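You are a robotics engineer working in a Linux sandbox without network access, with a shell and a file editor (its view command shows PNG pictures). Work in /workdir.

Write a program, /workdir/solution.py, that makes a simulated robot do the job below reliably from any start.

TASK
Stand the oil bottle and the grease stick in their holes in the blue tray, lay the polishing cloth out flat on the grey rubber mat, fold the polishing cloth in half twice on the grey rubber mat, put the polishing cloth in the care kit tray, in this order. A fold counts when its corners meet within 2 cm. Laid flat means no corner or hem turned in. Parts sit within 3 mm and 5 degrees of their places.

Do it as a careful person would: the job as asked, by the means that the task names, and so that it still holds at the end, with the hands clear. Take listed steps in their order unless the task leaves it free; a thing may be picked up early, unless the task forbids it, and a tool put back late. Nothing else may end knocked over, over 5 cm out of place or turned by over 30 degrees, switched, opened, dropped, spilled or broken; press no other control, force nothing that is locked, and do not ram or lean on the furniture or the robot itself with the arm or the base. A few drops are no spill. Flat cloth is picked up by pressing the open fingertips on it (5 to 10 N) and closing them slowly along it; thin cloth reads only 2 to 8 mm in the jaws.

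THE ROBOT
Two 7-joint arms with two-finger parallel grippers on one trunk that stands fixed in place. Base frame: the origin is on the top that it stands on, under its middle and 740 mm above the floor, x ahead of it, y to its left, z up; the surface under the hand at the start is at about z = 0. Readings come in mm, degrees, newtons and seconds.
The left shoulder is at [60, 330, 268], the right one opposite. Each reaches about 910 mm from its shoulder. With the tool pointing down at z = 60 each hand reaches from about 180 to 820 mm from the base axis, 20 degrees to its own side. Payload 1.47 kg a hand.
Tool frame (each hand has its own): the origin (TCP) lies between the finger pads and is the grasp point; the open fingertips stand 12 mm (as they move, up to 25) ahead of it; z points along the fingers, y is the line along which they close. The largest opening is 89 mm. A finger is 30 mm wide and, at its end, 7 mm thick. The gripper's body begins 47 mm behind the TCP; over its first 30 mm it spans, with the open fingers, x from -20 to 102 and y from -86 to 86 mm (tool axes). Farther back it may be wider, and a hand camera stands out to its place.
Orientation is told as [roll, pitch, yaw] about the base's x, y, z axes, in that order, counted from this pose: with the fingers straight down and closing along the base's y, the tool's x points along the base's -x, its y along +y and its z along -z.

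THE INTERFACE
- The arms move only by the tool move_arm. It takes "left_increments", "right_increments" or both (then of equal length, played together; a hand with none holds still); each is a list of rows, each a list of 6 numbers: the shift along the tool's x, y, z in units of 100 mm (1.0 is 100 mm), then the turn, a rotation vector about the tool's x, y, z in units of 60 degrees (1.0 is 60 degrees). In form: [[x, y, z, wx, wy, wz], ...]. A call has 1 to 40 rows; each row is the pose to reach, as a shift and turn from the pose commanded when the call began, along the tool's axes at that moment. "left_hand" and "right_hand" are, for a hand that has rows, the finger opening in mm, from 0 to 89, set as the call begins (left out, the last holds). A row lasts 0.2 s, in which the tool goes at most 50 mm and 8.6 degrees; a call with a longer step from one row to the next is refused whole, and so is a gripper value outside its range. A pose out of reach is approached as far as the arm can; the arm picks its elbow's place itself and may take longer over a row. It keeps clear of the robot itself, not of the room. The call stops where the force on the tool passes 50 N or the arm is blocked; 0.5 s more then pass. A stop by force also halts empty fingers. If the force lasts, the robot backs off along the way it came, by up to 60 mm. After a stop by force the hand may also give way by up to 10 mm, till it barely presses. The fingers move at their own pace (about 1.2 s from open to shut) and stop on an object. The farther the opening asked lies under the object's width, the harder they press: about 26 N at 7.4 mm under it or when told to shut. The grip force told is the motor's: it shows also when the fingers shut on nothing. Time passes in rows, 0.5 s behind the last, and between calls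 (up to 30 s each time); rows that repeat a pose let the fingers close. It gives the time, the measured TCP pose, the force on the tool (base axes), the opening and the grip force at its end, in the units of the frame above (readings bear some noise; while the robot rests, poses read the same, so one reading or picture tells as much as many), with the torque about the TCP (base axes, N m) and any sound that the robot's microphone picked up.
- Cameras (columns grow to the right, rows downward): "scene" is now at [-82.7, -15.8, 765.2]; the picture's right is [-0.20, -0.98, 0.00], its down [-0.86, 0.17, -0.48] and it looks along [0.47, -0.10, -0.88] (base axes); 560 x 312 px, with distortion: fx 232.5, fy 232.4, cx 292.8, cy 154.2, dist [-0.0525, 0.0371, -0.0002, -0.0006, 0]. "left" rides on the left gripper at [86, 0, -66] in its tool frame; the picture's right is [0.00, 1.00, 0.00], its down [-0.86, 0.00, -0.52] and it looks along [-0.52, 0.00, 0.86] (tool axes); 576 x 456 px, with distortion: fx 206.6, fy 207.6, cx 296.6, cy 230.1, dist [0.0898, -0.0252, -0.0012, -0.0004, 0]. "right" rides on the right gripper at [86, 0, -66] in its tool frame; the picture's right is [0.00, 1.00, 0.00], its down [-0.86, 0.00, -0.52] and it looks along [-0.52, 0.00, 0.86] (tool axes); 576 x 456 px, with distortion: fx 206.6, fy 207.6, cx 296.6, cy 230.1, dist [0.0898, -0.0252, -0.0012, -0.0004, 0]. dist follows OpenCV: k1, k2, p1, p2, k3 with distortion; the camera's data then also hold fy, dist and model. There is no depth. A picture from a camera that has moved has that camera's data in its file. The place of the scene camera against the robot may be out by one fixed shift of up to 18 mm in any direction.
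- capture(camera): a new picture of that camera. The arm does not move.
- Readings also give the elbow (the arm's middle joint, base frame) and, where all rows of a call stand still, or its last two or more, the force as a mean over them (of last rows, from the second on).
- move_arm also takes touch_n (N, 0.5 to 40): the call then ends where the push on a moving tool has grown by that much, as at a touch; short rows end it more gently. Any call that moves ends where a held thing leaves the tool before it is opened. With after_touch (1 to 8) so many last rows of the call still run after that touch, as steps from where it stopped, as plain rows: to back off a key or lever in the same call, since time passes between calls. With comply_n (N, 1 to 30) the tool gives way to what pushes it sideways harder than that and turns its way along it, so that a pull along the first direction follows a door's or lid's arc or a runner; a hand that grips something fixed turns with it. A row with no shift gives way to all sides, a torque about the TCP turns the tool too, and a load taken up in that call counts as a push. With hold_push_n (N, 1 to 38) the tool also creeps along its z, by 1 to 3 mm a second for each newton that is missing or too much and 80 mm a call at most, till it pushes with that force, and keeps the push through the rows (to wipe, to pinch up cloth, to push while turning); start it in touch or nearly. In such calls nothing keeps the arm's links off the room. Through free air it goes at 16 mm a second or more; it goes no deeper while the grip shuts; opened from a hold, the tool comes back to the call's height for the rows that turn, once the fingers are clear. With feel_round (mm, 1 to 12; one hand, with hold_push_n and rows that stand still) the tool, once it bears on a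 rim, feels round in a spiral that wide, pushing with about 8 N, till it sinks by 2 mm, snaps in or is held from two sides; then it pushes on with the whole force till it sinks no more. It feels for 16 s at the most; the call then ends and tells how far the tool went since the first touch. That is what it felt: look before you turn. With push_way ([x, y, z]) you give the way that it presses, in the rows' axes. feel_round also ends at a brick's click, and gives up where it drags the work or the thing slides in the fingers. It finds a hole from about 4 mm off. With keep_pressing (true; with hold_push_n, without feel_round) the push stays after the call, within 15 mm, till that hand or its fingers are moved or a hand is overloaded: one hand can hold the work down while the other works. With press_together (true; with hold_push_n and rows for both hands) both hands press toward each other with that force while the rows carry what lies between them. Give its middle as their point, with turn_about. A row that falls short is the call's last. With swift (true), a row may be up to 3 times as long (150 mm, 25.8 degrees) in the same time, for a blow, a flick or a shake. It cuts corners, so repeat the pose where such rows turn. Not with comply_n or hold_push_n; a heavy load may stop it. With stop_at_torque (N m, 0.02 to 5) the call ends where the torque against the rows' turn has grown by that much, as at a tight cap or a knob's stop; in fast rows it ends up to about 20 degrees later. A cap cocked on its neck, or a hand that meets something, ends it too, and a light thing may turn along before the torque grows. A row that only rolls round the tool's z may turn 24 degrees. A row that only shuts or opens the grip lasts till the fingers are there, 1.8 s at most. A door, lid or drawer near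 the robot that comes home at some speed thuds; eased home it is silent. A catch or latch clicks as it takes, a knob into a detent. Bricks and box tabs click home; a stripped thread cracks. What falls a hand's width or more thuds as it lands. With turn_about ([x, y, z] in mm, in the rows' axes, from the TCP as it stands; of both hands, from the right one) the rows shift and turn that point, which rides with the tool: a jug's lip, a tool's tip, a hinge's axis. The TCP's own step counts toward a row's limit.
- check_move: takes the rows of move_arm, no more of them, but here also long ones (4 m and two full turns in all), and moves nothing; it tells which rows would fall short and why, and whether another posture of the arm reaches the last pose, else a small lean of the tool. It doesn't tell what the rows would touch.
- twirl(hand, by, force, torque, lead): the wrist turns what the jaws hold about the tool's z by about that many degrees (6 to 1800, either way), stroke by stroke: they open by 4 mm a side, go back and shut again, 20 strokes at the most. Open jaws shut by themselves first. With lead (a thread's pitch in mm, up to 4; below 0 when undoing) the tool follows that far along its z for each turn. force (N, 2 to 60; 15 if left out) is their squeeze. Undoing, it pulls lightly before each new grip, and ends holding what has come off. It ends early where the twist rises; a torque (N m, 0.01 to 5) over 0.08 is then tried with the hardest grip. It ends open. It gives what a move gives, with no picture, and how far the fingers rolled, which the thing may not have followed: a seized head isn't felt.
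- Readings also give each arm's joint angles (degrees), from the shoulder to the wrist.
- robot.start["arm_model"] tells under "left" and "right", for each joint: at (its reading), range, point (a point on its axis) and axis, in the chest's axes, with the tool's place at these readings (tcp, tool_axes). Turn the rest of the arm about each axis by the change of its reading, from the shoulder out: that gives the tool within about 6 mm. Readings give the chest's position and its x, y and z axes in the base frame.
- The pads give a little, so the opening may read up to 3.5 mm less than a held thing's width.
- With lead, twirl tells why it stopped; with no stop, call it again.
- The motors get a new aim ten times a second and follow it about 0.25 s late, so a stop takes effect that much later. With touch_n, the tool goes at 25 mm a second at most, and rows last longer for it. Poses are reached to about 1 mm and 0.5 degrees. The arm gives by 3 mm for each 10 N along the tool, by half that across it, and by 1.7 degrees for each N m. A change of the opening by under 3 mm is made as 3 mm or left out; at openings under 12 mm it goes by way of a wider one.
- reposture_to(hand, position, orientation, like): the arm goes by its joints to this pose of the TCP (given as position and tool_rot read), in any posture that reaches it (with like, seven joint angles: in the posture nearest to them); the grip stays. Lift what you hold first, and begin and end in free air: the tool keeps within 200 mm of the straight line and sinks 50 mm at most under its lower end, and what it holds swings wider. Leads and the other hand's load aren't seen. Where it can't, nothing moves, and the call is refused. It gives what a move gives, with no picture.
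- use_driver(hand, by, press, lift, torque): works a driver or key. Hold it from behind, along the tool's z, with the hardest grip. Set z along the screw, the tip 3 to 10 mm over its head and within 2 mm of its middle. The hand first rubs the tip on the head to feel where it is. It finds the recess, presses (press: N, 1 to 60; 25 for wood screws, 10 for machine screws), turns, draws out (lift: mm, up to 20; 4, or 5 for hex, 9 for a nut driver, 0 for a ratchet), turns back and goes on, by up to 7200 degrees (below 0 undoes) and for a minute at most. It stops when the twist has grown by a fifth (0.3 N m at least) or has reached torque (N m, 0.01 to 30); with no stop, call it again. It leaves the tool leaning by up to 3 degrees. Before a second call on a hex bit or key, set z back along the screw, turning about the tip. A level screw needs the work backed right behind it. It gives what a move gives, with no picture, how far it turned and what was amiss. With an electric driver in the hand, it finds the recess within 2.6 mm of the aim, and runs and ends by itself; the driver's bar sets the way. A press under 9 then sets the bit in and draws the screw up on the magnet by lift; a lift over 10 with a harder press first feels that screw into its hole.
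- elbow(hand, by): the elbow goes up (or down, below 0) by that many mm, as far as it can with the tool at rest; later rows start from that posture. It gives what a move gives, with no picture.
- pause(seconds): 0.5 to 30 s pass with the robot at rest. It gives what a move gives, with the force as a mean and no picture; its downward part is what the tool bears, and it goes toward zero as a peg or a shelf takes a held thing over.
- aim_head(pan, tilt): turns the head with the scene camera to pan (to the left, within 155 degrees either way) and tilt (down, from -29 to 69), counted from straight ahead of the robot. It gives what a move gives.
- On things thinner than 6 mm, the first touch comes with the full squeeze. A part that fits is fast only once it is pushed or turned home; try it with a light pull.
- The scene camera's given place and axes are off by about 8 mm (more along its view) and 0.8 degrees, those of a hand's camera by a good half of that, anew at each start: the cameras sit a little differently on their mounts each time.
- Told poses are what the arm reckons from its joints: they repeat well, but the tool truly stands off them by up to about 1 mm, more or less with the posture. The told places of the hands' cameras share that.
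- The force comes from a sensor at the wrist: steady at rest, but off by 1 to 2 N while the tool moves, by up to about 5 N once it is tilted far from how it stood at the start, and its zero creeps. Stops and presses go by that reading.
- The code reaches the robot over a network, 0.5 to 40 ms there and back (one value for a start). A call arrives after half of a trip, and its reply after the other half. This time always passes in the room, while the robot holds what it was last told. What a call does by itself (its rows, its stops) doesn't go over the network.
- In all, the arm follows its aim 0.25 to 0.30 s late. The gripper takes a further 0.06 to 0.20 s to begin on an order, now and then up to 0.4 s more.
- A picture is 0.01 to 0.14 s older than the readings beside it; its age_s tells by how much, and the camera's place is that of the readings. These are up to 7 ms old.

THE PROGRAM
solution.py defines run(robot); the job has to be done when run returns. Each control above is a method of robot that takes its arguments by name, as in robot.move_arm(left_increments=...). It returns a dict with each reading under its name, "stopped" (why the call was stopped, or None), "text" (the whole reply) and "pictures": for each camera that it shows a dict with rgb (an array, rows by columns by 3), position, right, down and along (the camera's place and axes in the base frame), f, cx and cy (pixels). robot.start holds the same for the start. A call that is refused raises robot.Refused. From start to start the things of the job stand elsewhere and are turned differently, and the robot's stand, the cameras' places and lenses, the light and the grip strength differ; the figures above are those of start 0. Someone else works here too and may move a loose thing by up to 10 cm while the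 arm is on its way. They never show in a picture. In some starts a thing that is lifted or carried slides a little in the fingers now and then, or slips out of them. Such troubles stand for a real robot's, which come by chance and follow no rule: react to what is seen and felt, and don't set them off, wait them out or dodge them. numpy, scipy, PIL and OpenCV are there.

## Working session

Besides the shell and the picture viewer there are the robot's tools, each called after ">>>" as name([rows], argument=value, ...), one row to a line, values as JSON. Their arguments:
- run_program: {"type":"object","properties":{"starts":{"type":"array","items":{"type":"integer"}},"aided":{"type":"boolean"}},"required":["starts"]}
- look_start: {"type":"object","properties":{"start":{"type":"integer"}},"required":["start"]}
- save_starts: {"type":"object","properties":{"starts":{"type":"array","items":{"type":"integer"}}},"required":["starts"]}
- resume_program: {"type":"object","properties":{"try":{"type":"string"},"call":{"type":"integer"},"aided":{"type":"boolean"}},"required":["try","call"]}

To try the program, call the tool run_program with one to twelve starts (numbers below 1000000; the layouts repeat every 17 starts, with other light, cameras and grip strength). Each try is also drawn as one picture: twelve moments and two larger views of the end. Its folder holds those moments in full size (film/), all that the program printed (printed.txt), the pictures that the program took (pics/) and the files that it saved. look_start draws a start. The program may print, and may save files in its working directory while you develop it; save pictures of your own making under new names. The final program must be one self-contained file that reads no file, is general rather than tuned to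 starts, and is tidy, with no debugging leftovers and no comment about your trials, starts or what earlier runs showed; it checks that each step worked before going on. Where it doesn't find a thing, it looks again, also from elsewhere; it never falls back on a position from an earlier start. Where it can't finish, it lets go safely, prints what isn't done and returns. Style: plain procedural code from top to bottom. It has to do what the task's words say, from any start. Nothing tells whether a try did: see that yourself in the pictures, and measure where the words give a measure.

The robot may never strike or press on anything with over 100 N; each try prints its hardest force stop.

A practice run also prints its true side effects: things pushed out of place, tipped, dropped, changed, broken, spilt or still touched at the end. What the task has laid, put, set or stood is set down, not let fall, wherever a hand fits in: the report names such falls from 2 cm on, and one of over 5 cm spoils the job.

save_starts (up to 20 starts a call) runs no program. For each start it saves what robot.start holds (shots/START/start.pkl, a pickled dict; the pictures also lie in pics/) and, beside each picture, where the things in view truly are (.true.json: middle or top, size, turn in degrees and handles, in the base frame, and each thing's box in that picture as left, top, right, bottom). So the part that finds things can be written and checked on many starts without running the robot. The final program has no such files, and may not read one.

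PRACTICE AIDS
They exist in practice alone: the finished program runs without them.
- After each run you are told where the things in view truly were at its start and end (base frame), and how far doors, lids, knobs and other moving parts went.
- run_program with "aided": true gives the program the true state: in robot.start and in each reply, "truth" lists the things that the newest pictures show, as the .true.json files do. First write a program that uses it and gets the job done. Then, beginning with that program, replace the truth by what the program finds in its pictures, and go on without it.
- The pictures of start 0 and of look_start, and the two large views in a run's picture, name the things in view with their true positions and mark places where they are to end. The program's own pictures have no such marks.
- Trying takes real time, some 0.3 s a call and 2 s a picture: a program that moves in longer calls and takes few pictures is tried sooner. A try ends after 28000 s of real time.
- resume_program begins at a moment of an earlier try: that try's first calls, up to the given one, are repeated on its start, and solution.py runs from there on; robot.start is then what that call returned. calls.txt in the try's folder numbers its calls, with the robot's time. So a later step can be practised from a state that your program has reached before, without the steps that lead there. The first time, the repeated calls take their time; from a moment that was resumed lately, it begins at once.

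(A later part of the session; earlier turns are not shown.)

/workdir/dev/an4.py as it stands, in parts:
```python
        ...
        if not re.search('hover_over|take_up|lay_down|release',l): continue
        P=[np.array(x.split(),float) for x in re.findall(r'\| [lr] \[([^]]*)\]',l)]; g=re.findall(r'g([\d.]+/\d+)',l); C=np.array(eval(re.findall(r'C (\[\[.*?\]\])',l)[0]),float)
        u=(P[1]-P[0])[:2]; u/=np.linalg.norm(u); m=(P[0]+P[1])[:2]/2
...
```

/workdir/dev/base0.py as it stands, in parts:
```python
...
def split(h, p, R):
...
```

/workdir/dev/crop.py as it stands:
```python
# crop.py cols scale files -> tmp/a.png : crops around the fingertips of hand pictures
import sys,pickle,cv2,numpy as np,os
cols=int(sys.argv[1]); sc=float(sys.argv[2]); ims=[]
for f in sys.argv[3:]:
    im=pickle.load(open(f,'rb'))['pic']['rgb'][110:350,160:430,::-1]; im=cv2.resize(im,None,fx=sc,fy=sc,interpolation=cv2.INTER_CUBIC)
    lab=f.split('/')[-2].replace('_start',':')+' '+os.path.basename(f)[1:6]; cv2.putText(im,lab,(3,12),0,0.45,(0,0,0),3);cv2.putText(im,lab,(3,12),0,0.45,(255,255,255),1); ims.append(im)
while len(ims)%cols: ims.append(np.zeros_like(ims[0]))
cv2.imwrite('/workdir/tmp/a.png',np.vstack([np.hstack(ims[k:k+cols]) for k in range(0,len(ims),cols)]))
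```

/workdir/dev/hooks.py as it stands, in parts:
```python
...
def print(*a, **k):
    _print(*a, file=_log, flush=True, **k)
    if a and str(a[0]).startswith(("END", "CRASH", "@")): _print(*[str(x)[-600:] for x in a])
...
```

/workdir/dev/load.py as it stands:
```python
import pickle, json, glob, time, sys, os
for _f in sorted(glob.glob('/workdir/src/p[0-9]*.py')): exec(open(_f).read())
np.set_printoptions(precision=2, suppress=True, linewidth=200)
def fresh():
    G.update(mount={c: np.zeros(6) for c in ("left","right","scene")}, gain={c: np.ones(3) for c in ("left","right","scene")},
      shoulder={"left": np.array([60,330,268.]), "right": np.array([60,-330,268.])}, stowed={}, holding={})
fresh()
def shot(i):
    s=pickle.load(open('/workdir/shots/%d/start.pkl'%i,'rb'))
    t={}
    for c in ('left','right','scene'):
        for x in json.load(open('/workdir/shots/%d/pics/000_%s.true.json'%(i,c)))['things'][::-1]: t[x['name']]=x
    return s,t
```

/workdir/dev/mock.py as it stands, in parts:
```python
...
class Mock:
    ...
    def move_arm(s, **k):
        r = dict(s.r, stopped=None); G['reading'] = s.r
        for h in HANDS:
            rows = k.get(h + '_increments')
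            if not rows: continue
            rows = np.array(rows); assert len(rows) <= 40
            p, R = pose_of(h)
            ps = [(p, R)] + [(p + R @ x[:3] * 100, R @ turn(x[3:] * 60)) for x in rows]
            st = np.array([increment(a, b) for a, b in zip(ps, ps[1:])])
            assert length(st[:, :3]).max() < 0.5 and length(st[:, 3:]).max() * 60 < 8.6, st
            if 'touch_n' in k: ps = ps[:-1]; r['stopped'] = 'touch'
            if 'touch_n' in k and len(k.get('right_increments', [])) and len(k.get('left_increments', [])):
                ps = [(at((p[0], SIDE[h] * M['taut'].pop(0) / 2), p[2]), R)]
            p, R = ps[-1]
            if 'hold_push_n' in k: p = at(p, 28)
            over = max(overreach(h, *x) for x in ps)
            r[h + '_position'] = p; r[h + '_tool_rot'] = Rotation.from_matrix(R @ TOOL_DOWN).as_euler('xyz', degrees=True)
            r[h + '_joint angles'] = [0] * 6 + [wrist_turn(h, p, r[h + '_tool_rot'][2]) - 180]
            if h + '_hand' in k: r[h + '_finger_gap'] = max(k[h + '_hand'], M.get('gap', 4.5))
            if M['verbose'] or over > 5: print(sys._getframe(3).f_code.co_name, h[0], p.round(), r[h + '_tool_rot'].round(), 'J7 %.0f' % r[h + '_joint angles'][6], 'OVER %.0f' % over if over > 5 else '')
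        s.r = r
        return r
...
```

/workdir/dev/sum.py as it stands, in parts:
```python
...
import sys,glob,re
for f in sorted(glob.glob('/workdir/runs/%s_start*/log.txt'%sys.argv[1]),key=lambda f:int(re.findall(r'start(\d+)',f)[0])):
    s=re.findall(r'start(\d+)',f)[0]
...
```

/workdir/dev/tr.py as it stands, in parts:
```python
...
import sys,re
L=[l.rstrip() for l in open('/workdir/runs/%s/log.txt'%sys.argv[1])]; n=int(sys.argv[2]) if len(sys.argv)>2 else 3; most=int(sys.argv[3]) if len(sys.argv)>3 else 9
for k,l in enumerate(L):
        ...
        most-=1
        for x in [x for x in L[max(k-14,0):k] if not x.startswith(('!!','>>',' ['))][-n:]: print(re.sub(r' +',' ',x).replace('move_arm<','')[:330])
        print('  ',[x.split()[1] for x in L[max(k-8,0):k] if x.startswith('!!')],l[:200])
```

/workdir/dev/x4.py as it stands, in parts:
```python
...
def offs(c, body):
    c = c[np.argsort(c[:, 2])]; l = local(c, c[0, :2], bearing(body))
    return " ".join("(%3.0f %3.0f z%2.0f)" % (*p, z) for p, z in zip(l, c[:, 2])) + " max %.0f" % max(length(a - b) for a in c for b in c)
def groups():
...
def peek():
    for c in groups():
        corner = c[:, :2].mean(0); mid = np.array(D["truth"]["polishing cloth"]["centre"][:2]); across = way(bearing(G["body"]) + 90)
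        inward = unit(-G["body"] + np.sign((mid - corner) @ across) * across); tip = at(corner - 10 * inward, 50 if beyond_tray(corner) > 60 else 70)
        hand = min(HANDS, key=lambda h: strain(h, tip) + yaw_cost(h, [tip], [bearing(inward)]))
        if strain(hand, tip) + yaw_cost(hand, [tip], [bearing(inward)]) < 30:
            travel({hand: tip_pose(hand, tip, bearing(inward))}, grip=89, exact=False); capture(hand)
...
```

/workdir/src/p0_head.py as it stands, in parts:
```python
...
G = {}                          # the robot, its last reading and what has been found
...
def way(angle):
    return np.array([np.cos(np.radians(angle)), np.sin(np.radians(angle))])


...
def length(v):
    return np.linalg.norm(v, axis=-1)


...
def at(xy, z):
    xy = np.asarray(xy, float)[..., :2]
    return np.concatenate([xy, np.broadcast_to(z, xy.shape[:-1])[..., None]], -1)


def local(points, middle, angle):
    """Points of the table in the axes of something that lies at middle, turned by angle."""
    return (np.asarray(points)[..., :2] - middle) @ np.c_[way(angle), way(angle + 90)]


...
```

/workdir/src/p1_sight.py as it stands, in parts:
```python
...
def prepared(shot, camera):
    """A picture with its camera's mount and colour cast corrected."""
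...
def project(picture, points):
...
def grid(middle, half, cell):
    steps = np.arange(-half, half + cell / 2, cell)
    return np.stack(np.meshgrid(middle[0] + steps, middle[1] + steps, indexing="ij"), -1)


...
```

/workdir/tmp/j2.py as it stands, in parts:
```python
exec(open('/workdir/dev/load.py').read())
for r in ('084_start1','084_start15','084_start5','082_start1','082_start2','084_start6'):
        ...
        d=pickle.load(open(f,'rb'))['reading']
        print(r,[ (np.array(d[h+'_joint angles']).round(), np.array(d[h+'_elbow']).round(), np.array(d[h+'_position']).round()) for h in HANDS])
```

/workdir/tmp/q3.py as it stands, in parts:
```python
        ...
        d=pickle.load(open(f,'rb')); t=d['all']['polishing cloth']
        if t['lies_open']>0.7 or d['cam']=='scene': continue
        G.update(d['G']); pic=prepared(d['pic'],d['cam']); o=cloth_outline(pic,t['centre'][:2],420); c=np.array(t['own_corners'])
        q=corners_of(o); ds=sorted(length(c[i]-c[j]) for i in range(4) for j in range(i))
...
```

```bash
cd /workdir; for s in 5 14; do awk '/# FOLD1/{f=1} /# FOLD2/{f=0} f' runs/084_start$s/log.txt | grep -E "hem_ahead|press|take_up|lay_down" | grep -v PIC | sed -E 's/ +/ /g; s/move_arm<//; s/\(cpu.*//' | cut -c1-250; echo; done; python3 dev/crop.py 4 1.3 $(for s in 5 14 6 8; do ls runs/084_start$s/v*bare_lower*.pkl | head -2; done)
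```

```text
>> hem_ahead (left, ([375.7 80.9], [ 0.5 -0.9], 20, 0), 46) -> 2.75 
 497.8 press_down | l [377.9 76.9 33.5] [ 0 0 -59] F[0 0 0] g46.0/0 | r [452.9 -49.2 35.9] [ 0 -8 121] F[0 0 0] g45.6/0 C [[232,-15,4],[521,160,4],[524,165,5],[235,-6,8]] top 19 open 0.52
 500.0 press_on | l [379.7 76.1 28.9] [ 0 0 -59] F[-2 0 8] g46.4/0 | r [453.3 -47.7 29.9] [ 0 -8 121] F[-2 -2 9] g46.4/2 C [[232,-15,4],[521,160,4],[524,164,5],[236,-5,8]] top 19 open 0.52
 501.0 press_on | l [380.1 76.2 28.7] [ 0 0 -59] F[-2 2 10] g46.7/1 | r [453.7 -47.4 29.7] [ 0 -8 121] F[-2 -2 10] g46.7/3 C [[232,-15,4],[521,160,4],[524,164,5],[236,-5,8]] top 19 open 0.52
 502.5 shift_pressed | l [386.3 65.6 28.9] [ 0 0 -59] F[-2 3 8] g46.4/0 | r [453.5 -47.4 29.7] [ 0 -8 121] F[-1 -2 10] g46.7/2 C [[232,-15,4],[521,160,4],[523,163,5],[240,-3,6]] top 19 open 0.51
>> hem_ahead (left, ([377.6 77.7], [ 0.5 -0.9], 0, 0), 46) -> 5.12 
 503.5 shift_pressed | l [389.6 60. 28.7] [ 0 0 -59] F[-2 3 8] g46.4/1 | r [453.4 -47.4 29.8] [ 0 -8 121] F[ 0 -2 8] g46.4/2 C [[232,-15,4],[521,160,4],[521,161,6],[243,-3,7]] top 19 open 0.50
 505.1 shift_pressed | l [386.3 65.4 30.5] [ 0 -20 -59] F[-3 0 13] g46.7/2 | r [453.4 -47.4 29.8] [ 0 -8 121] F[ 0 -2 8] g46.4/2 C [[232,-15,4],[521,160,4],[521,161,6],[243,-3,7]] top 19 open 0.50
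 506.1 shift_pressed | l [387.5 66.5 31.7] [ 0 -21 -59] F[0 1 8] g27.2/4 | r [455.9 -45.8 30.9] [ 0 -8 121] F[2 2 7] g35.5/2 C [[239,-2,4],[514,160,4],[515,160,5],[248,4,6]] top 20 open 0.50
 507.6 shift_pressed | l [387.7 66.9 31.7] [ 0 -21 -59] F[ 1 2 11] g24.9/4 | r [454.6 -46.6 31.5] [ 0 -8 121] F[ 0 -1 10] g23.2/5 C [[240,-1,4],[514,158,4],[517,158,5],[249,2,7]] top 27 open 0.48
 508.5 shift_pressed | l [386.8 65.8 32.1] [ 0 -20 -59] F[0 0 9] g12.3/5 | r [454.7 -46.5 31.8] [ 0 -8 121] F[-1 -1 11] g14.4/7 C [[243,1,4],[508,156,4],[510,155,5],[254,3,8]] top 31 open 0.46
 510.0 shift_pressed | l [385.6 65.4 32. ] [ 0 -21 -59] F[-3 0 11] g5.1/15 | r [453.5 -47.4 31.4] [ 1 -8 121] F[-2 -2 9] g6.8/16 C [[244,1,4],[501,153,4],[503,153,5],[255,4,7]] top 32 open 0.45
 510.9 take_up | l [383.9 66.9 40.6] [ 0 -20 -59] F[ 0 -1 0] g2.9/8 | r [452.4 -47.6 40.4] [ 1 -8 121] F[0 0 0] g2.5/5 C [[244,1,4],[501,153,4],[504,153,5],[257,4,8]] top 42 open 0.45
 514.9 lay_down | l [258.6 70.9 204.1] [-29 -18 -80] F[ 0 -1 0] g2.9/9 | r [257.6 -59. 202.7] [28 -7 87] F[ 1 1 -1] g2.5/5 C [[283,-25,4],[343,-92,4],[237,71,34],[226,74,43]] top 201 open 0.12
 518.6 lay_down | l [492. 70.6 43.2] [-30 -18 -80] F[-1 -1 0] g2.9/8 | r [492.9 -60.9 42.9] [28 -7 86] F[ 0 1 -1] g2.5/5 C [[280,-21,4],[350,-100,4],[335,70,7],[341,75,12]] top 51 open 0.29
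 522.1 lay_down | l [514.2 88.5 83.9] [-30 -18 -80] F[ 0 -1 0] g35.5/0 | r [516.1 -66.8 86.6] [28 -7 86] F[ 1 1 -1] g35.1/0 C [[279,-21,4],[350,-100,4],[335,70,6],[340,74,11]] top 49 open 0.31

>> hem_ahead (left, ([443.1 81.2], [ 0.5 -0.9], 20, 0), 46) -> 0.50 
 761.8 press_down | l [443.6 79. 33.4] [ 0 0 -59] F[0 0 0] g45.4/0 | r [520.1 -46.8 34.8] [ 0 -8 121] F[ 0 -1 0] g46.1/0 C [[599,161,8],[309,-10,4],[300,-8,4],[586,159,10]] top 20 open 0.51
 764.1 press_on | l [444.2 78.7 28.7] [ 0 0 -59] F[-3 2 9] g46.1/1 | r [522. -46.4 28.8] [ 0 -8 121] F[ 0 -3 8] g46.4/1 C [[599,160,8],[309,-11,4],[302,-9,4],[587,158,11]] top 20 open 0.51
 765.0 press_on | l [444.6 78.8 28.7] [ 0 0 -59] F[-3 2 9] g46.1/1 | r [522.1 -46.3 28.8] [ 0 -8 121] F[ 0 -3 8] g46.4/1 C [[599,160,8],[309,-11,4],[302,-9,4],[587,158,11]] top 20 open 0.51
 766.5 shift_pressed | l [452.5 67.6 28.8] [ 0 0 -59] F[-3 3 8] g46.1/1 | r [522. -46.3 28.8] [ 0 -8 121] F[ 0 -3 8] g46.4/1 C [[599,160,8],[309,-11,4],[305,-7,4],[587,157,12]] top 20 open 0.50
>> hem_ahead (left, ([443.8 80. ], [ 0.5 -0.9], 0, 0), 46) -> 3.88 
 767.5 shift_pressed | l [455.2 62.6 28.8] [ 0 0 -59] F[-3 3 8] g46.1/1 | r [522.1 -46.3 28.7] [ 0 -8 121] F[ 0 -3 10] g46.7/2 C [[599,160,8],[309,-11,4],[306,-6,4],[586,156,12]] top 23 open 0.50
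 769.0 shift_pressed | l [450.8 68.5 30.4] [ -1 -20 -59] F[-3 3 11] g46.4/2 | r [522.1 -46.3 28.7] [ 0 -8 121] F[ 0 -3 10] g46.7/1 C [[598,160,8],[309,-11,4],[306,-6,4],[586,156,11]] top 24 open 0.50
 770.7 shift_pressed | l [452.1 69.9 31.4] [ 0 -20 -59] F[1 1 6] g33.6/3 | r [521.7 -45.8 29.6] [ 0 -8 121] F[-2 -2 9] g34.9/2 C [[594,159,8],[311,-11,4],[311,-9,6],[584,152,11]] top 29 open 0.49
 771.6 shift_pressed | l [452.1 69.5 31.8] [ 0 -20 -59] F[-1 2 9] g25.3/4 | r [522.3 -45.4 30.6] [ 0 -8 121] F[ 0 -1 9] g24.0/5 C [[590,158,8],[315,-9,4],[315,-6,7],[580,151,11]] top 31 open 0.48
 772.5 shift_pressed | l [452. 69.2 31.6] [ 0 -20 -59] F[-2 0 9] g11.5/4 | r [522. -44.9 31. ] [ 0 -8 121] F[ 0 -1 9] g12.8/5 C [[583,156,8],[320,-3,4],[320,-2,6],[573,148,11]] top 32 open 0.46
 773.9 shift_pressed | l [452. 69. 31.5] [ 0 -20 -59] F[-2 0 9] g4.5/28 | r [522.2 -44.8 31.1] [ 0 -8 121] F[-1 -2 10] g5.1/18 C [[582,151,8],[322,-2,4],[322,-1,6],[572,144,10]] top 32 open 0.45
 774.9 take_up | l [449.6 69.3 40.1] [ 0 -20 -59] F[ 0 -1 0] g3.8/28 | r [519.5 -46. 38.3] [ 0 -8 121] F[-1 0 0] g2.6/10 C [[576,152,9],[322,-2,4],[324,-3,7],[567,145,10]] top 39 open 0.43
 778.8 lay_down | l [327.4 72.5 202.3] [-29 -17 -80] F[ 0 0 -1] g3.8/28 | r [328.4 -57.3 200.5] [28 -7 86] F[ 0 -1 -1] g2.6/10 C [[309,87,26],[303,64,28],[285,62,35],[320,62,36]] top 196 open 0.09
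 782.5 lay_down | l [562.2 70.6 42.7] [-29 -18 -81] F[ 0 0 -1] g3.8/28 | r [563.1 -59.7 41.2] [28 -7 86] F[-1 -1 1] g2.6/11 C [[401,85,4],[397,63,5],[401,67,7],[428,58,6]] top 40 open 0.24
 785.2 lay_down | l [584.2 87.6 83.5] [-29 -18 -81] F[ 0 0 -1] g35.8/0 | r [586.4 -67.4 84.6] [28 -7 86] F[-1 -1 -1] g35.5/0 C [[401,85,4],[397,63,5],[402,68,7],[427,58,6]] top 38 open 0.26
```

View /workdir/tmp/a.png

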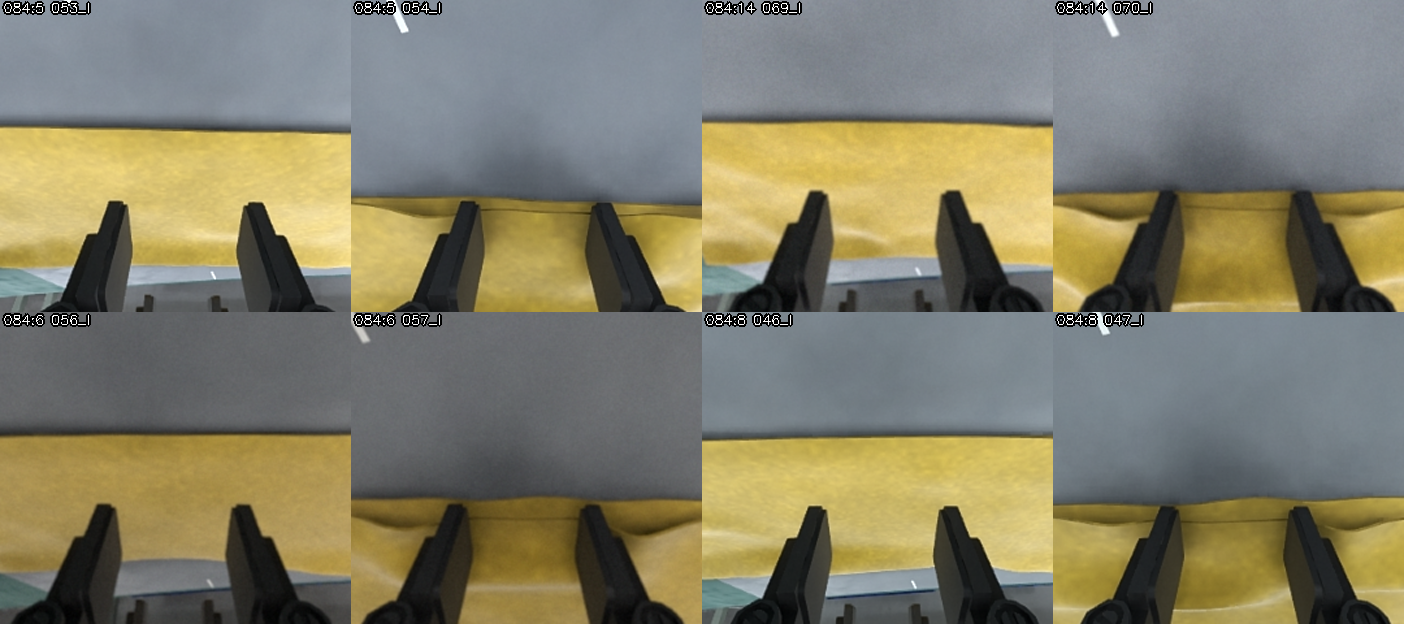

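```bash
cd /workdir; cat > dev/pk.py <<'E'
# pk.py n(1|2) cols cell folders -> rectified, contrast-enhanced close-ups of the folded corners (body to the top)
exec(open('/workdir/dev/load.py').read())
def peeks(folder,n):
    for f in sorted(glob.glob('/workdir/runs/%s/v*peek*.pkl'%folder)):
        d=pickle.load(open(f,'rb'))
        if d['G']['folds']==n and d['all']['polishing cloth']['lies_open']<(0.3 if n==2 else 0.6): yield f,d
def rectified(f,d,cell,half=55,marks=True):
    G.update(d['G']); pic=prepared(d['pic'],d['cam']); c=np.array(d['all']['polishing cloth']['own_corners'],float)
    p=np.array(d['reading'][d['cam']+'_position'][:2]); yaw=d['reading'][d['cam']+'_tool_rot'][2]
    near=c[length(c[:,:2]-p)<120]; mid=near[:,:2].mean(0)+18*way(yaw)
    g=grid((0,0),half,cell); ground=mid-g[...,:1]*way(yaw)-g[...,1:]*way(yaw+90)
    rc=project(pic,at(ground,5)); im=np.stack([map_coordinates(pic['rgb'][...,k],rc,order=3) for k in (2,1,0)],-1).clip(0,255).astype(np.uint8).copy()
    for q in near:
        hit=pic['place']+(q-pic['place'])*(5-pic['place'][2])/(q[2]-pic['place'][2]); l=-local(hit,mid,yaw)
        if marks: cv2.circle(im,tuple(np.int32((l[::-1]+half)/cell).tolist()),3,(0,0,255),1,cv2.LINE_AA)
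    lab='%s %.0f'%(f.split('/')[-2].replace('_start',':'),max(length(a-b) for a in near for b in near))
    cv2.putText(im,lab,(3,12),0,0.45,(0,0,0),3);cv2.putText(im,lab,(3,12),0,0.45,(255,255,255),1)
    return im
def sheet(ims,cols):
    while len(ims)%cols: ims.append(np.zeros_like(ims[0]))
    cv2.imwrite('/workdir/tmp/a.png',np.vstack([np.hstack(ims[k:k+cols]) for k in range(0,len(ims),cols)]))
if len(sys.argv)>4 and sys.argv[0].endswith('pk.py'):
    sheet([rectified(f,d,float(sys.argv[3])) for r in sys.argv[4:] for f,d in peeks(r,int(sys.argv[1]))],int(sys.argv[2]))
E
python3 dev/pk.py 2 5 0.37 084_start{4,6,8,9,11,12,13,14} 082_start{0,1,2,7,10}
```

```text
(no output)
```

View /workdir/tmp/a.png

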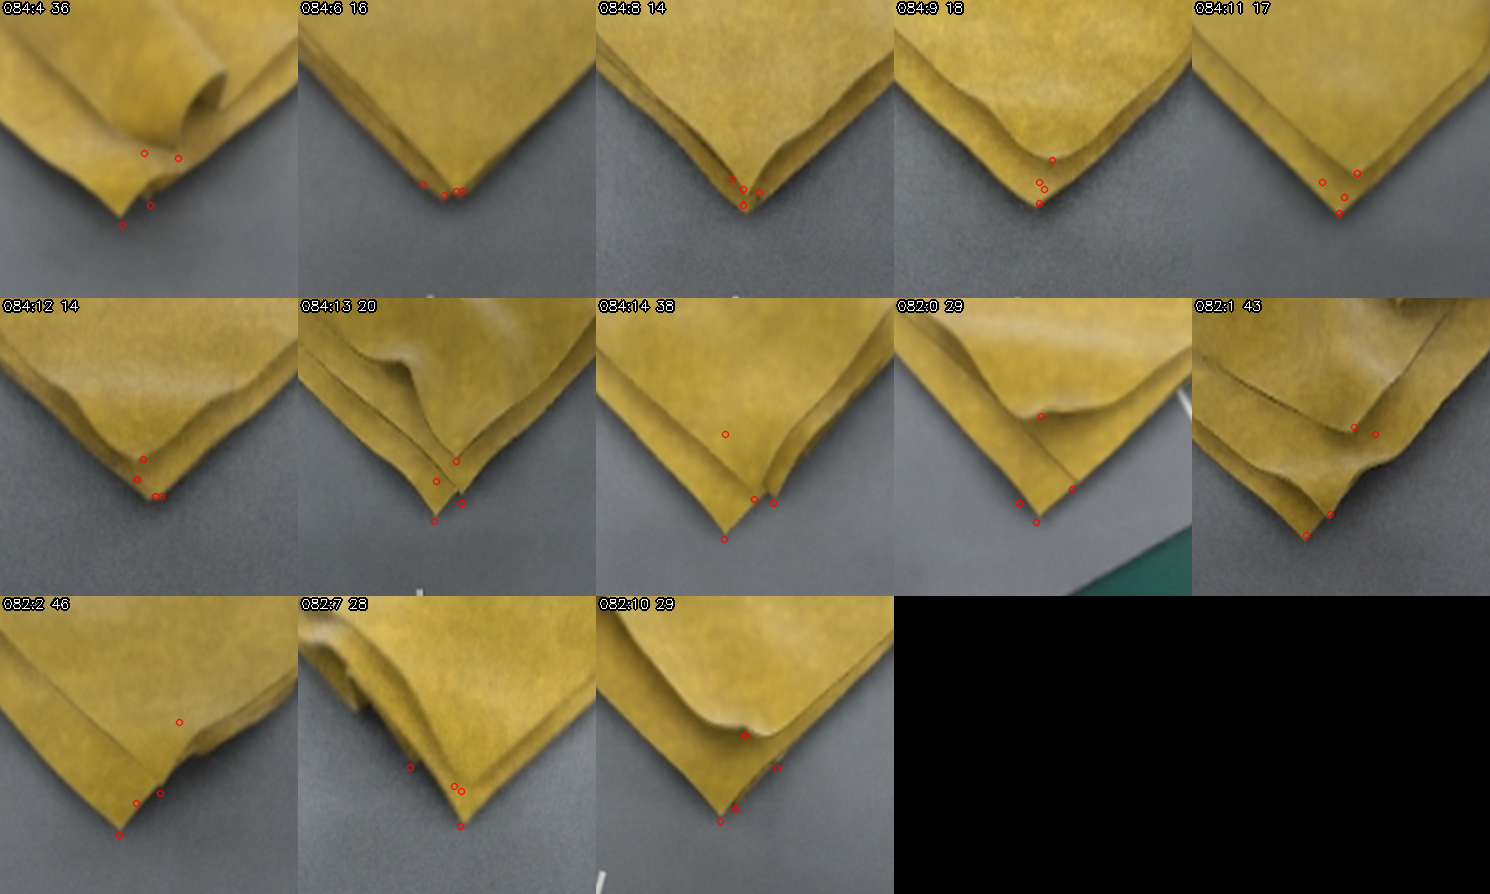

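```bash
cd /workdir; cat > dev/lay.py <<'E'
# lay.py folders -> per-layer offsets (x toward hems of the last fold, y toward the loose side) after each fold and after the draw
import re,sys,glob,numpy as np
def nums(s): return np.array([float(x) for x in re.findall(r'-?\d+\.?\d*',s)])
def C(l): return nums(re.findall(r'C (\[\[.*?\]\])',l)[0]).reshape(4,3)
def P(l,h): return nums(re.findall(r'\| %s \[(.*?)\]'%h,l)[0])
def unit(v): return v/np.linalg.norm(v)
def perp(l): v=unit((P(l,'l')-P(l,'r'))[:2]); return np.array([v[1],-v[0]])
def fmt(c,x,y,order):
    q=np.c_[c[:,:2]@x,c[:,:2]@y]; q-=q[order].mean(0)
    return ' '.join('(%3.0f %3.0f z%2.0f)'%(*q[k],c[k,2]) for k in order)+' =%2.0f'%max(np.linalg.norm(c[a]-c[b]) for a in order for b in order), q[order]
S2,S3=[],[]
for r in sys.argv[1:]:
  for f in sorted(glob.glob('/workdir/runs/%s/log.txt'%r),key=lambda f:int(re.findall(r'start(\d+)',f)[0])):
    L=open(f).read().split('\n'); name=f.split('/')[-2].replace('_start',':'); top1=None
    for k,l in enumerate(L):
        if l.startswith('# FOLD'):
            up=[x for x in L[:k] if '<take_up' in x][-1]; lay=[x for x in L[:k] if '<lay_down' in x and '| r' in x]; end=lay[-2]; c=C(l)
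            n=perp(end); side=np.sign((c[:,:2].mean(0)-(P(end,'l')+P(end,'r'))[:2]/2)@n); body=side*n
            top=side*(C(up)[:,:2]-(P(up,'l')+P(up,'r'))[:2]/2)@perp(up)>0
            if l.startswith('# FOLD1'):
                top1=top; t=np.array([-body[1],body[0]]); out=[]
                for e in (1,-1):
                    ks=np.argsort(e*c[:,:2]@t)[2:]; ks=ks[np.argsort(top[ks])]; d=c[ks[1]]-c[ks[0]]
                    out.append('T-B (%3.0f out %3.0f) zB%2.0f zT%2.0f'%(d[:2]@body,e*d[:2]@t,c[ks[0],2],c[ks[1],2]))
                print(name,'F1',' | '.join(out))
            elif top1 is not None:
                rank=np.where(top,np.where(top1,3,2),np.where(top1,0,1)); order=list(np.argsort(rank))
                t=np.array([-body[1],body[0]]); loose=np.sign((c[:,:2].mean(0)-(P(end,'l')+P(end,'r'))[:2]/2)@t); y=loose*t
                s,q2=fmt(c,body,y,order); print(name,'   F2',s,'roll %.0f'%abs(nums(re.findall(r'\| r \[.*?\] \[(.*?)\]',end)[0])[0]))
                if np.abs(q2).max()<14: S2.append(q2)
        if l.startswith('# DRAWN'):
            x=-unit(np.array([1,1.])) if 'start3/' not in f else np.array([0,-1.]); s,q=fmt(C(l),x,loose*np.array([-x[1],x[0]]),order); print(name,'   DR',s)
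            if np.abs(q2).max()<14: S3.append(q-q2)
np.set_printoptions(precision=1,suppress=True)
for n,S in (('F2',S2),('draw change',S3)):
    if S: print(n,len(S),'mean',np.mean(S,0).tolist().__repr__() if 0 else np.mean(S,0).ravel(),'sd',np.std(S,0).ravel())
E
python3 dev/lay.py '084_start*'; python3 dev/pk.py 1 6 0.45 084_start{4,1,11,12,14,6}
```

```text
084:1 F1 T-B (  3 out -11) zB 4 zT 4 | T-B (  7 out   4) zB 5 zT17
084:4 F1 T-B ( 13 out  -4) zB 4 zT 4 | T-B ( 32 out  26) zB10 zT23
084:4    F2 (  2   1 z 4) (-12 -10 z 6) (  6  19 z17) (  3 -11 z16) =36 roll 28
084:4    DR (  7  -0 z 5) ( -8 -11 z 7) (  8   5 z14) ( -7   6 z14) =24
084:5 F1 T-B (  6 out  -7) zB 4 zT 8 | T-B (  4 out   6) zB 4 zT 5
084:5    F2 ( -9  64 z 6) (-23 -106 z 4) ( 47 -26 z 4) (-14  68 z11) =174 roll 28
084:6 F1 T-B (  3 out   2) zB 5 zT 7 | T-B (  4 out  -3) zB 4 zT 4
084:6    F2 ( -9   3 z 5) (  1   2 z 8) (  5  -3 z 9) (  4  -1 z10) =16 roll 28
084:6    DR ( -3   0 z 7) (  3   1 z10) (  6  -4 z13) ( -6   3 z10) =14
084:8 F1 T-B (  6 out   5) zB 4 zT 7 | T-B (  3 out  -2) zB 4 zT 5
084:8    F2 ( -9  -2 z 4) (  3   3 z 6) (  4  -3 z 9) (  2   2 z12) =14 roll 28
084:8    DR (  1  -4 z 6) (  4   2 z 8) (  6  -5 z11) (-10   7 z14) =20
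084:9 F1 T-B (  1 out  -6) zB 6 zT12 | T-B (  6 out   3) zB 4 zT 7
084:9    F2 ( -5  -4 z 4) (  1   1 z11) (  5   8 z15) ( -1  -5 z18) =18 roll 28
084:9    DR ( -2  -2 z 5) (  3  -0 z12) (  4   7 z16) ( -4  -4 z19) =16
084:11 F1 T-B (  4 out   8) zB 4 zT 8 | T-B ( 13 out  -6) zB10 zT 4
084:11    F2 ( -9   0 z 4) (  1  -1 z 4) (  6   7 z 9) (  3  -5 z14) =17 roll 28
084:11    DR ( -8   1 z 6) (  5  -4 z 5) (  8   3 z11) ( -6  -1 z15) =17
084:12 F1 T-B (  0 out  -1) zB 4 zT10 | T-B ( 18 out   5) zB 8 zT 8
084:12    F2 ( -7  -0 z 6) (  5   1 z10) (  7   0 z11) ( -5  -1 z16) =14 roll 28
084:12    DR ( -7   3 z 6) (  7   0 z14) (  8  -1 z15) ( -7  -2 z15) =18
084:13 F1 T-B (  2 out   6) zB 4 zT 5 | T-B (  5 out  -5) zB 8 zT13
084:13    F2 ( -7  -1 z 4) (  3  10 z 4) (  6  -1 z 6) ( -3  -7 z12) =20 roll 28
084:13    DR ( -6   1 z 5) (  7   8 z 5) (  9  -4 z 7) (-10  -6 z13) =23
084:14 F1 T-B (  6 out   7) zB 4 zT 4 | T-B (  5 out -12) zB 8 zT10
084:14    F2 (-20 -11 z 6) (  6  17 z 4) ( 10  -5 z 5) (  5  -0 z 7) =38 roll 28
084:14    DR (-21  -3 z 7) ( 10  16 z 5) ( 10 -15 z 7) (  1   1 z18) =36
084:15 F1 T-B (  2 out  -6) zB 8 zT 7 | T-B (  6 out   7) zB 4 zT14
F2 6 mean [-7.5 -0.7  2.1  2.5  5.4  1.2  0.  -3. ] sd [1.6 2.  1.4 3.5 0.8 4.3 2.9 3.1]
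draw change 6 mean [ 3.1  0.5  2.7 -1.3  1.5 -1.6 -7.3  2.5] sd [3.5 2.3 1.3 0.5 1.2 1.  3.3 2.4]
```

View /workdir/tmp/a.png

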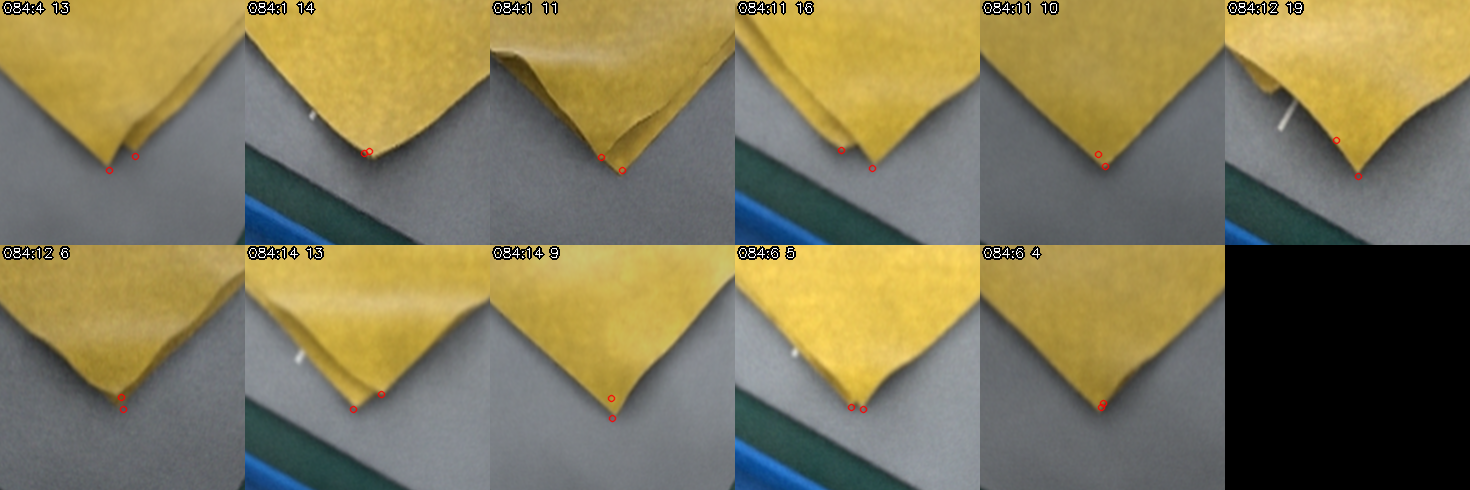

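```bash
cd /workdir; cat > tmp/d1.py <<'E'
import re,sys,glob,numpy as np
src=open('dev/lay.py').read().split('S2,S3=')[0]; exec(src)
for s in (6,8,9,11,12,13):
    L=open('runs/084_start%d/log.txt'%s).read().split('\n')
    k=[i for i,l in enumerate(L) if l.startswith('# FOLD2')][0]; e=[i for i,l in enumerate(L) if l.startswith('# DRAWN')][0]
    tops=[]
    for kk in [i for i,l in enumerate(L) if l.startswith('# FOLD')]:
        up=[x for x in L[:kk] if '<take_up' in x][-1]; end=[x for x in L[:kk] if '<lay_down' in x and '| r' in x][-2]; c=C(L[kk])
        n=perp(end); side=np.sign((c[:,:2].mean(0)-(P(end,'l')+P(end,'r'))[:2]/2)@n); body=side*n
        tops.append(side*(C(up)[:,:2]-(P(up,'l')+P(up,'r'))[:2]/2)@perp(up)>0)
    order=np.argsort(np.where(tops[1],np.where(tops[0],3,2),np.where(tops[0],0,1)))
    c0=C(L[k])[order]; print('start',s)
    for l in L[k:e]:
        if 'move_arm' in l and ' C [[' in l:
            c=C(l)[order]; far=np.linalg.norm((c-c0)[:,:2].mean(0))>60
            x=-unit(np.array([1,1.])) if far else body; v=c[:,:2]@x
            print('  %-14s g%4s'%(re.findall(r'<(\w+)',l)[0],re.findall(r' g([\d.]+)',l)[0]),'rel L2: %s'%(v-v[1]).round(), 'L2 moved %.0f'%((c-c0)[1,:2]@body), 'z',c[:,2],'top',re.findall(r'top (\d+)',l)[0])
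E
python3 tmp/d1.py | head -60
```

```text
start 6
  close_on       g53.5 rel L2: [-10.   0.   4.   3.] L2 moved 0 z [ 5.  8.  9. 10.] top 25
  press_on       g54.3 rel L2: [-9.  0.  4.  3.] L2 moved 0 z [ 5.  8.  9. 10.] top 19
  press_on       g54.3 rel L2: [-9.  0.  4.  3.] L2 moved 0 z [ 5.  8.  9. 10.] top 19
  close_on       g54.9 rel L2: [-9.  0.  4.  4.] L2 moved 0 z [ 5.  9.  9. 11.] top 20
  close_on       g38.9 rel L2: [-9.  0.  5.  4.] L2 moved 0 z [ 5.  9.  9. 11.] top 21
  close_on       g26.0 rel L2: [-9.  0.  4.  2.] L2 moved 0 z [ 5.  8. 10. 11.] top 21
  close_on       g14.8 rel L2: [-9.  0.  5.  2.] L2 moved 0 z [ 5.  9. 10. 11.] top 24
  close_on       g10.9 rel L2: [-10.   0.   5.   3.] L2 moved 1 z [ 5.  9. 10. 10.] top 27
  take_up        g 3.6 rel L2: [-10.   0.   4.   1.] L2 moved 4 z [ 5.  9. 10. 11.] top 32
  draw_into_bay  g 3.6 rel L2: [-6.  0.  3. -9.] L2 moved -246 z [ 7. 10. 13. 10.] top 57
  release        g45.6 rel L2: [ -7.   0.   2. -10.] L2 moved -246 z [ 7. 10. 13. 10.] top 31
  draw_into_bay  g45.6 rel L2: [-6.  0.  3. -9.] L2 moved -246 z [ 7. 10. 13. 10.] top 26
start 8
  close_on       g54.0 rel L2: [-11.   0.   2.  -1.] L2 moved 0 z [ 4.  6.  9. 12.] top 31
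  press_on       g54.8 rel L2: [-11.   0.   2.  -2.] L2 moved 0 z [ 4.  6.  9. 12.] top 31
  close_on       g54.8 rel L2: [-11.   0.   2.  -1.] L2 moved 0 z [ 4.  6.  9. 12.] top 32
  close_on       g39.2 rel L2: [-11.   0.   2.  -1.] L2 moved 0 z [ 4.  6.  9. 12.] top 32
  close_on       g26.0 rel L2: [-11.   0.   2.  -1.] L2 moved 0 z [ 4.  6.  9. 12.] top 32
  close_on       g13.2 rel L2: [-11.   0.   2.  -1.] L2 moved 1 z [ 4.  6. 10. 12.] top 32
  close_on       g 4.0 rel L2: [-12.   0.   3.  -1.] L2 moved 2 z [ 4.  6. 10. 12.] top 33
  take_up        g 3.6 rel L2: [-13.   0.   3.  -0.] L2 moved 3 z [ 4.  6. 10. 12.] top 40
  draw_into_bay  g 3.6 rel L2: [ -3.   0.   2. -14.] L2 moved -242 z [ 6.  8. 11. 14.] top 52
  release        g45.2 rel L2: [ -3.   0.   2. -14.] L2 moved -242 z [ 6.  8. 11. 14.] top 34
  draw_into_bay  g45.2 rel L2: [ -3.   0.   2. -14.] L2 moved -242 z [ 6.  8. 11. 14.] top 34
start 9
  close_on       g54.1 rel L2: [-6.  0.  4. -2.] L2 moved 0 z [ 4. 11. 15. 18.] top 26
  press_on       g55.1 rel L2: [-6.  0.  4. -2.] L2 moved 0 z [ 4. 11. 15. 18.] top 27
  close_on       g55.1 rel L2: [-6.  0.  4. -2.] L2 moved 0 z [ 4. 11. 15. 18.] top 25
  close_on       g39.3 rel L2: [-6.  0.  4. -2.] L2 moved 0 z [ 4. 11. 15. 18.] top 25
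  close_on       g23.9 rel L2: [-6.  0.  4. -2.] L2 moved 0 z [ 4. 11. 15. 18.] top 25
  close_on       g14.0 rel L2: [-7.  0.  4. -2.] L2 moved 1 z [ 4. 11. 15. 18.] top 25
  close_on       g 5.2 rel L2: [-9.  0.  4. -2.] L2 moved 3 z [ 4. 10. 15. 18.] top 35
  take_up        g 4.4 rel L2: [-14.   0.   5.  -2.] L2 moved 8 z [ 4. 11. 14. 18.] top 38
  draw_into_bay  g 3.1 rel L2: [-5.  0.  1. -7.] L2 moved -249 z [ 5. 12. 16. 19.] top 45
  release        g44.5 rel L2: [-5.  0.  1. -7.] L2 moved -249 z [ 5. 12. 16. 19.] top 34
  draw_into_bay  g44.5 rel L2: [-5.  0.  1. -7.] L2 moved -249 z [ 5. 12. 16. 19.] top 30
start 11
  close_on       g53.7 rel L2: [-10.   0.   5.   2.] L2 moved 0 z [ 4.  4.  9. 14.] top 29
  press_on       g54.8 rel L2: [-10.   0.   5.   1.] L2 moved 0 z [ 4.  4.  9. 14.] top 32
  press_on       g54.8 rel L2: [-10.   0.   5.   1.] L2 moved 0 z [ 4.  4.  9. 14.] top 32
  press_on       g54.8 rel L2: [-10.   0.   5.   1.] L2 moved 0 z [ 4.  4.  9. 14.] top 32
  close_on       g54.8 rel L2: [-10.   0.   5.   2.] L2 moved 0 z [ 4.  4.  9. 14.] top 29
  close_on       g38.7 rel L2: [-10.   0.   5.   2.] L2 moved 0 z [ 4.  4.  9. 14.] top 28
  close_on       g25.5 rel L2: [-10.   0.   5.   2.] L2 moved 0 z [ 4.  4.  9. 14.] top 28
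  close_on       g14.3 rel L2: [-11.   0.   6.   4.] L2 moved 1 z [ 5.  4.  9. 14.] top 27
  close_on       g 4.0 rel L2: [-13.   0.   6.   1.] L2 moved 3 z [ 5.  4. 10. 13.] top 31
  take_up        g 3.3 rel L2: [-13.   0.   6.   3.] L2 moved 3 z [ 5.  4. 10. 14.] top 34
  draw_into_bay  g 3.3 rel L2: [-13.   0.   3. -12.] L2 moved -247 z [ 6.  5. 10. 15.] top 49
  release        g45.1 rel L2: [-13.   0.   3. -11.] L2 moved -247 z [ 6.  5. 11. 15.] top 34
  draw_into_bay  g45.1 rel L2: [-13.   0.   3. -11.] L2 moved -247 z [ 6.  5. 11. 15.] top 27
start 12
  close_on       g53.6 rel L2: [-11.   0.   2.  -9.] L2 moved 0 z [ 6. 10. 11. 16.] top 34
  press_on       g54.9 rel L2: [-11.   0.   2.  -9.] L2 moved 0 z [ 6. 10. 11. 16.] top 40
  close_on       g54.9 rel L2: [-11.   0.   2.  -9.] L2 moved 0 z [ 6. 10. 11. 16.] top 39
  close_on       g38.4 rel L2: [-11.   0.   2.  -9.] L2 moved 0 z [ 6. 10. 11. 16.] top 39
  close_on       g25.2 rel L2: [-11.   0.   2.  -9.] L2 moved 0 z [ 6. 10. 11. 16.] top 39
  close_on       g13.3 rel L2: [-10.   0.   3.  -8.] L2 moved 0 z [ 6. 10. 11. 16.] top 40
  close_on       g 4.4 rel L2: [-12.   0.   2.  -8.] L2 moved 2 z [ 6.  9. 10. 17.] top 41
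  take_up        g 2.0 rel L2: [-14.   0.   2.  -8.] L2 moved 10 z [ 6. 10. 11. 17.] top 43
```

```bash
cd /workdir; cat > tmp/d2.py <<'E'
import re,sys,glob,numpy as np
src=open('dev/lay.py').read().split('S2,S3=')[0]; exec(src)
for f in sorted(glob.glob('runs/08[24]_start*/log.txt')):
    L=open(f).read().split('\n')
    for kk in [i for i,l in enumerate(L) if l.startswith('# FOLD1')]:
        up=[x for x in L[:kk] if '<take_up' in x][-1]; lays=[x for x in L[:kk] if '<lay_down' in x and '| r' in x][-3:]; end=lays[1]; c=C(L[kk])
        flat=[x for x in L[:kk] if '<press_down' in x][-1]
        n=perp(end); side=np.sign((c[:,:2].mean(0)-(P(end,'l')+P(end,'r'))[:2]/2)@n)
        top=side*(C(up)[:,:2]-(P(up,'l')+P(up,'r'))[:2]/2)@perp(up)>0
        out=[]
        for l in (flat,up,lays[0],lays[1],lays[2]):
            t=unit((P(l,'l')-P(l,'r'))[:2]); v=(C(l)[:,:2]-(P(l,'l')+P(l,'r'))[:2]/2)@t
            out.append('%3.0f (T%3.0f B%3.0f)'%(v[top].mean()-v[~top].mean(),v[top].mean(),v[~top].mean()))
        cf=C(flat); w=side*(cf[:,:2]-(P(flat,'l')+P(flat,'r'))[:2]/2)@perp(flat); v=(cf[:,:2]-(P(flat,'l')+P(flat,'r'))[:2]/2)@unit((P(flat,'l')-P(flat,'r'))[:2])
        print(f.split('/')[1].replace('_start',':').ljust(7),' '.join(out),'| off l %.0f r %.0f'%(w[v>0].mean(),w[v<0].mean()),'top',np.flatnonzero(top),'side',side, 'g',re.findall(r' g([\d.]+)',up))
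E
python3 tmp/d2.py
```

```text
082:0     6 (T  5 B -1)   7 (T  4 B -3)   6 (T  3 B -3)   7 (T  1 B -6)   6 (T -0 B -7) | off l 3 r -2 top [0 3] side -1.0 g ['3.2', '2.9']
082:1    -4 (T -2 B  2)  -6 (T -3 B  3) -11 (T -9 B  2)  -9 (T -5 B  5)  -9 (T -4 B  5) | off l -9 r -2 top [1 2] side -1.0 g ['2.7', '2.3']
082:1    -5 (T -2 B  3)  -6 (T -5 B  1)  -4 (T -6 B -2)  -1 (T -4 B -3)  -1 (T -3 B -2) | off l -12 r -7 top [1 2] side -1.0 g ['2.3', '2.7']
082:10    2 (T 10 B  7)  12 (T 17 B  5)  14 (T 17 B  2)  12 (T 14 B  2)  12 (T 14 B  2) | off l -0 r -2 top [2 3] side -1.0 g ['3.0', '3.0']
082:2     3 (T  2 B -1)   4 (T  2 B -2)   5 (T  1 B -4)  18 (T -0 B-18)  18 (T  1 B-18) | off l -2 r 2 top [2 3] side -1.0 g ['2.8', '2.8']
082:6    -4 (T  6 B 11)  -6 (T  2 B  8)  -3 (T  4 B  7)  -2 (T  5 B  6)  -2 (T  4 B  5) | off l 0 r 3 top [0 1] side -1.0 g ['2.8', '2.8']
082:7    -4 (T -4 B -0)   5 (T  1 B -4)   7 (T -1 B -8)   6 (T -2 B -8)   6 (T -2 B -8) | off l 3 r -0 top [2 3] side -1.0 g ['3.3', '2.4']
082:9     2 (T  3 B  1)   6 (T  6 B -1)   4 (T  3 B -1)   4 (T  3 B -1)   4 (T  2 B -2) | off l 5 r -2 top [0 1] side -1.0 g ['2.9', '2.9']
084:1    13 (T  8 B -5)  11 (T  7 B -4)   6 (T  3 B -3)   7 (T  5 B -2)   7 (T  6 B -2) | off l -1 r -2 top [0 1] side -1.0 g ['2.3', '2.7']
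084:11   -9 (T -1 B  7)  -8 (T -1 B  6)  -8 (T -1 B  7)  -7 (T  1 B  8)  -7 (T  1 B  8) | off l -1 r -3 top [1 2] side -1.0 g ['2.4', '2.9']
084:12    7 (T  5 B -2)   9 (T  6 B -3)   7 (T  4 B -3)   3 (T  1 B -2)   3 (T  0 B -3) | off l 1 r 1 top [0 3] side -1.0 g ['2.9', '2.9']
084:13   -5 (T  2 B  7)  -5 (T  3 B  8)  -6 (T  1 B  7)  -5 (T  2 B  7)  -5 (T  2 B  8) | off l 0 r 0 top [2 3] side -1.0 g ['3.0', '3.3']
084:14  -12 (T -5 B  7) -11 (T -2 B  9) -14 (T -6 B  8) -10 (T -6 B  3) -10 (T -7 B  3) | off l -0 r 4 top [2 3] side -1.0 g ['2.9', '2.6']
084:15    5 (T  1 B -4)   5 (T  3 B -3)   8 (T  4 B -4)   6 (T  4 B -2)   6 (T  5 B -2) | off l -2 r -4 top [2 3] side -1.0 g ['2.4', '2.9']
084:4     6 (T  5 B -1)   7 (T  4 B -3)   7 (T  0 B -7)  15 (T -1 B-16)  15 (T -1 B-17) | off l 2 r 5 top [2 3] side -1.0 g ['3.2', '2.5']
084:5     4 (T  1 B -2)   7 (T  5 B -2)   7 (T  3 B -4)   7 (T  1 B -5)   6 (T  0 B -6) | off l -4 r -3 top [2 3] side -1.0 g ['3.2', '2.5']
084:6    -0 (T  0 B  1)   2 (T  0 B -1)  -0 (T -1 B -1)  -3 (T -1 B  2)  -3 (T -1 B  1) | off l 1 r 5 top [2 3] side -1.0 g ['2.5', '2.8']
084:8    -7 (T -1 B  6)  -5 (T  0 B  5)  -2 (T  0 B  3)  -3 (T -5 B -2)  -3 (T -6 B -3) | off l 5 r 3 top [1 2] side -1.0 g ['2.8', '2.4']
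084:9     3 (T  4 B  1)   8 (T  6 B -2)   4 (T  3 B -1)   5 (T  3 B -2)   5 (T  3 B -2) | off l 4 r -0 top [1 2] side -1.0 g ['2.9', '2.9']
```

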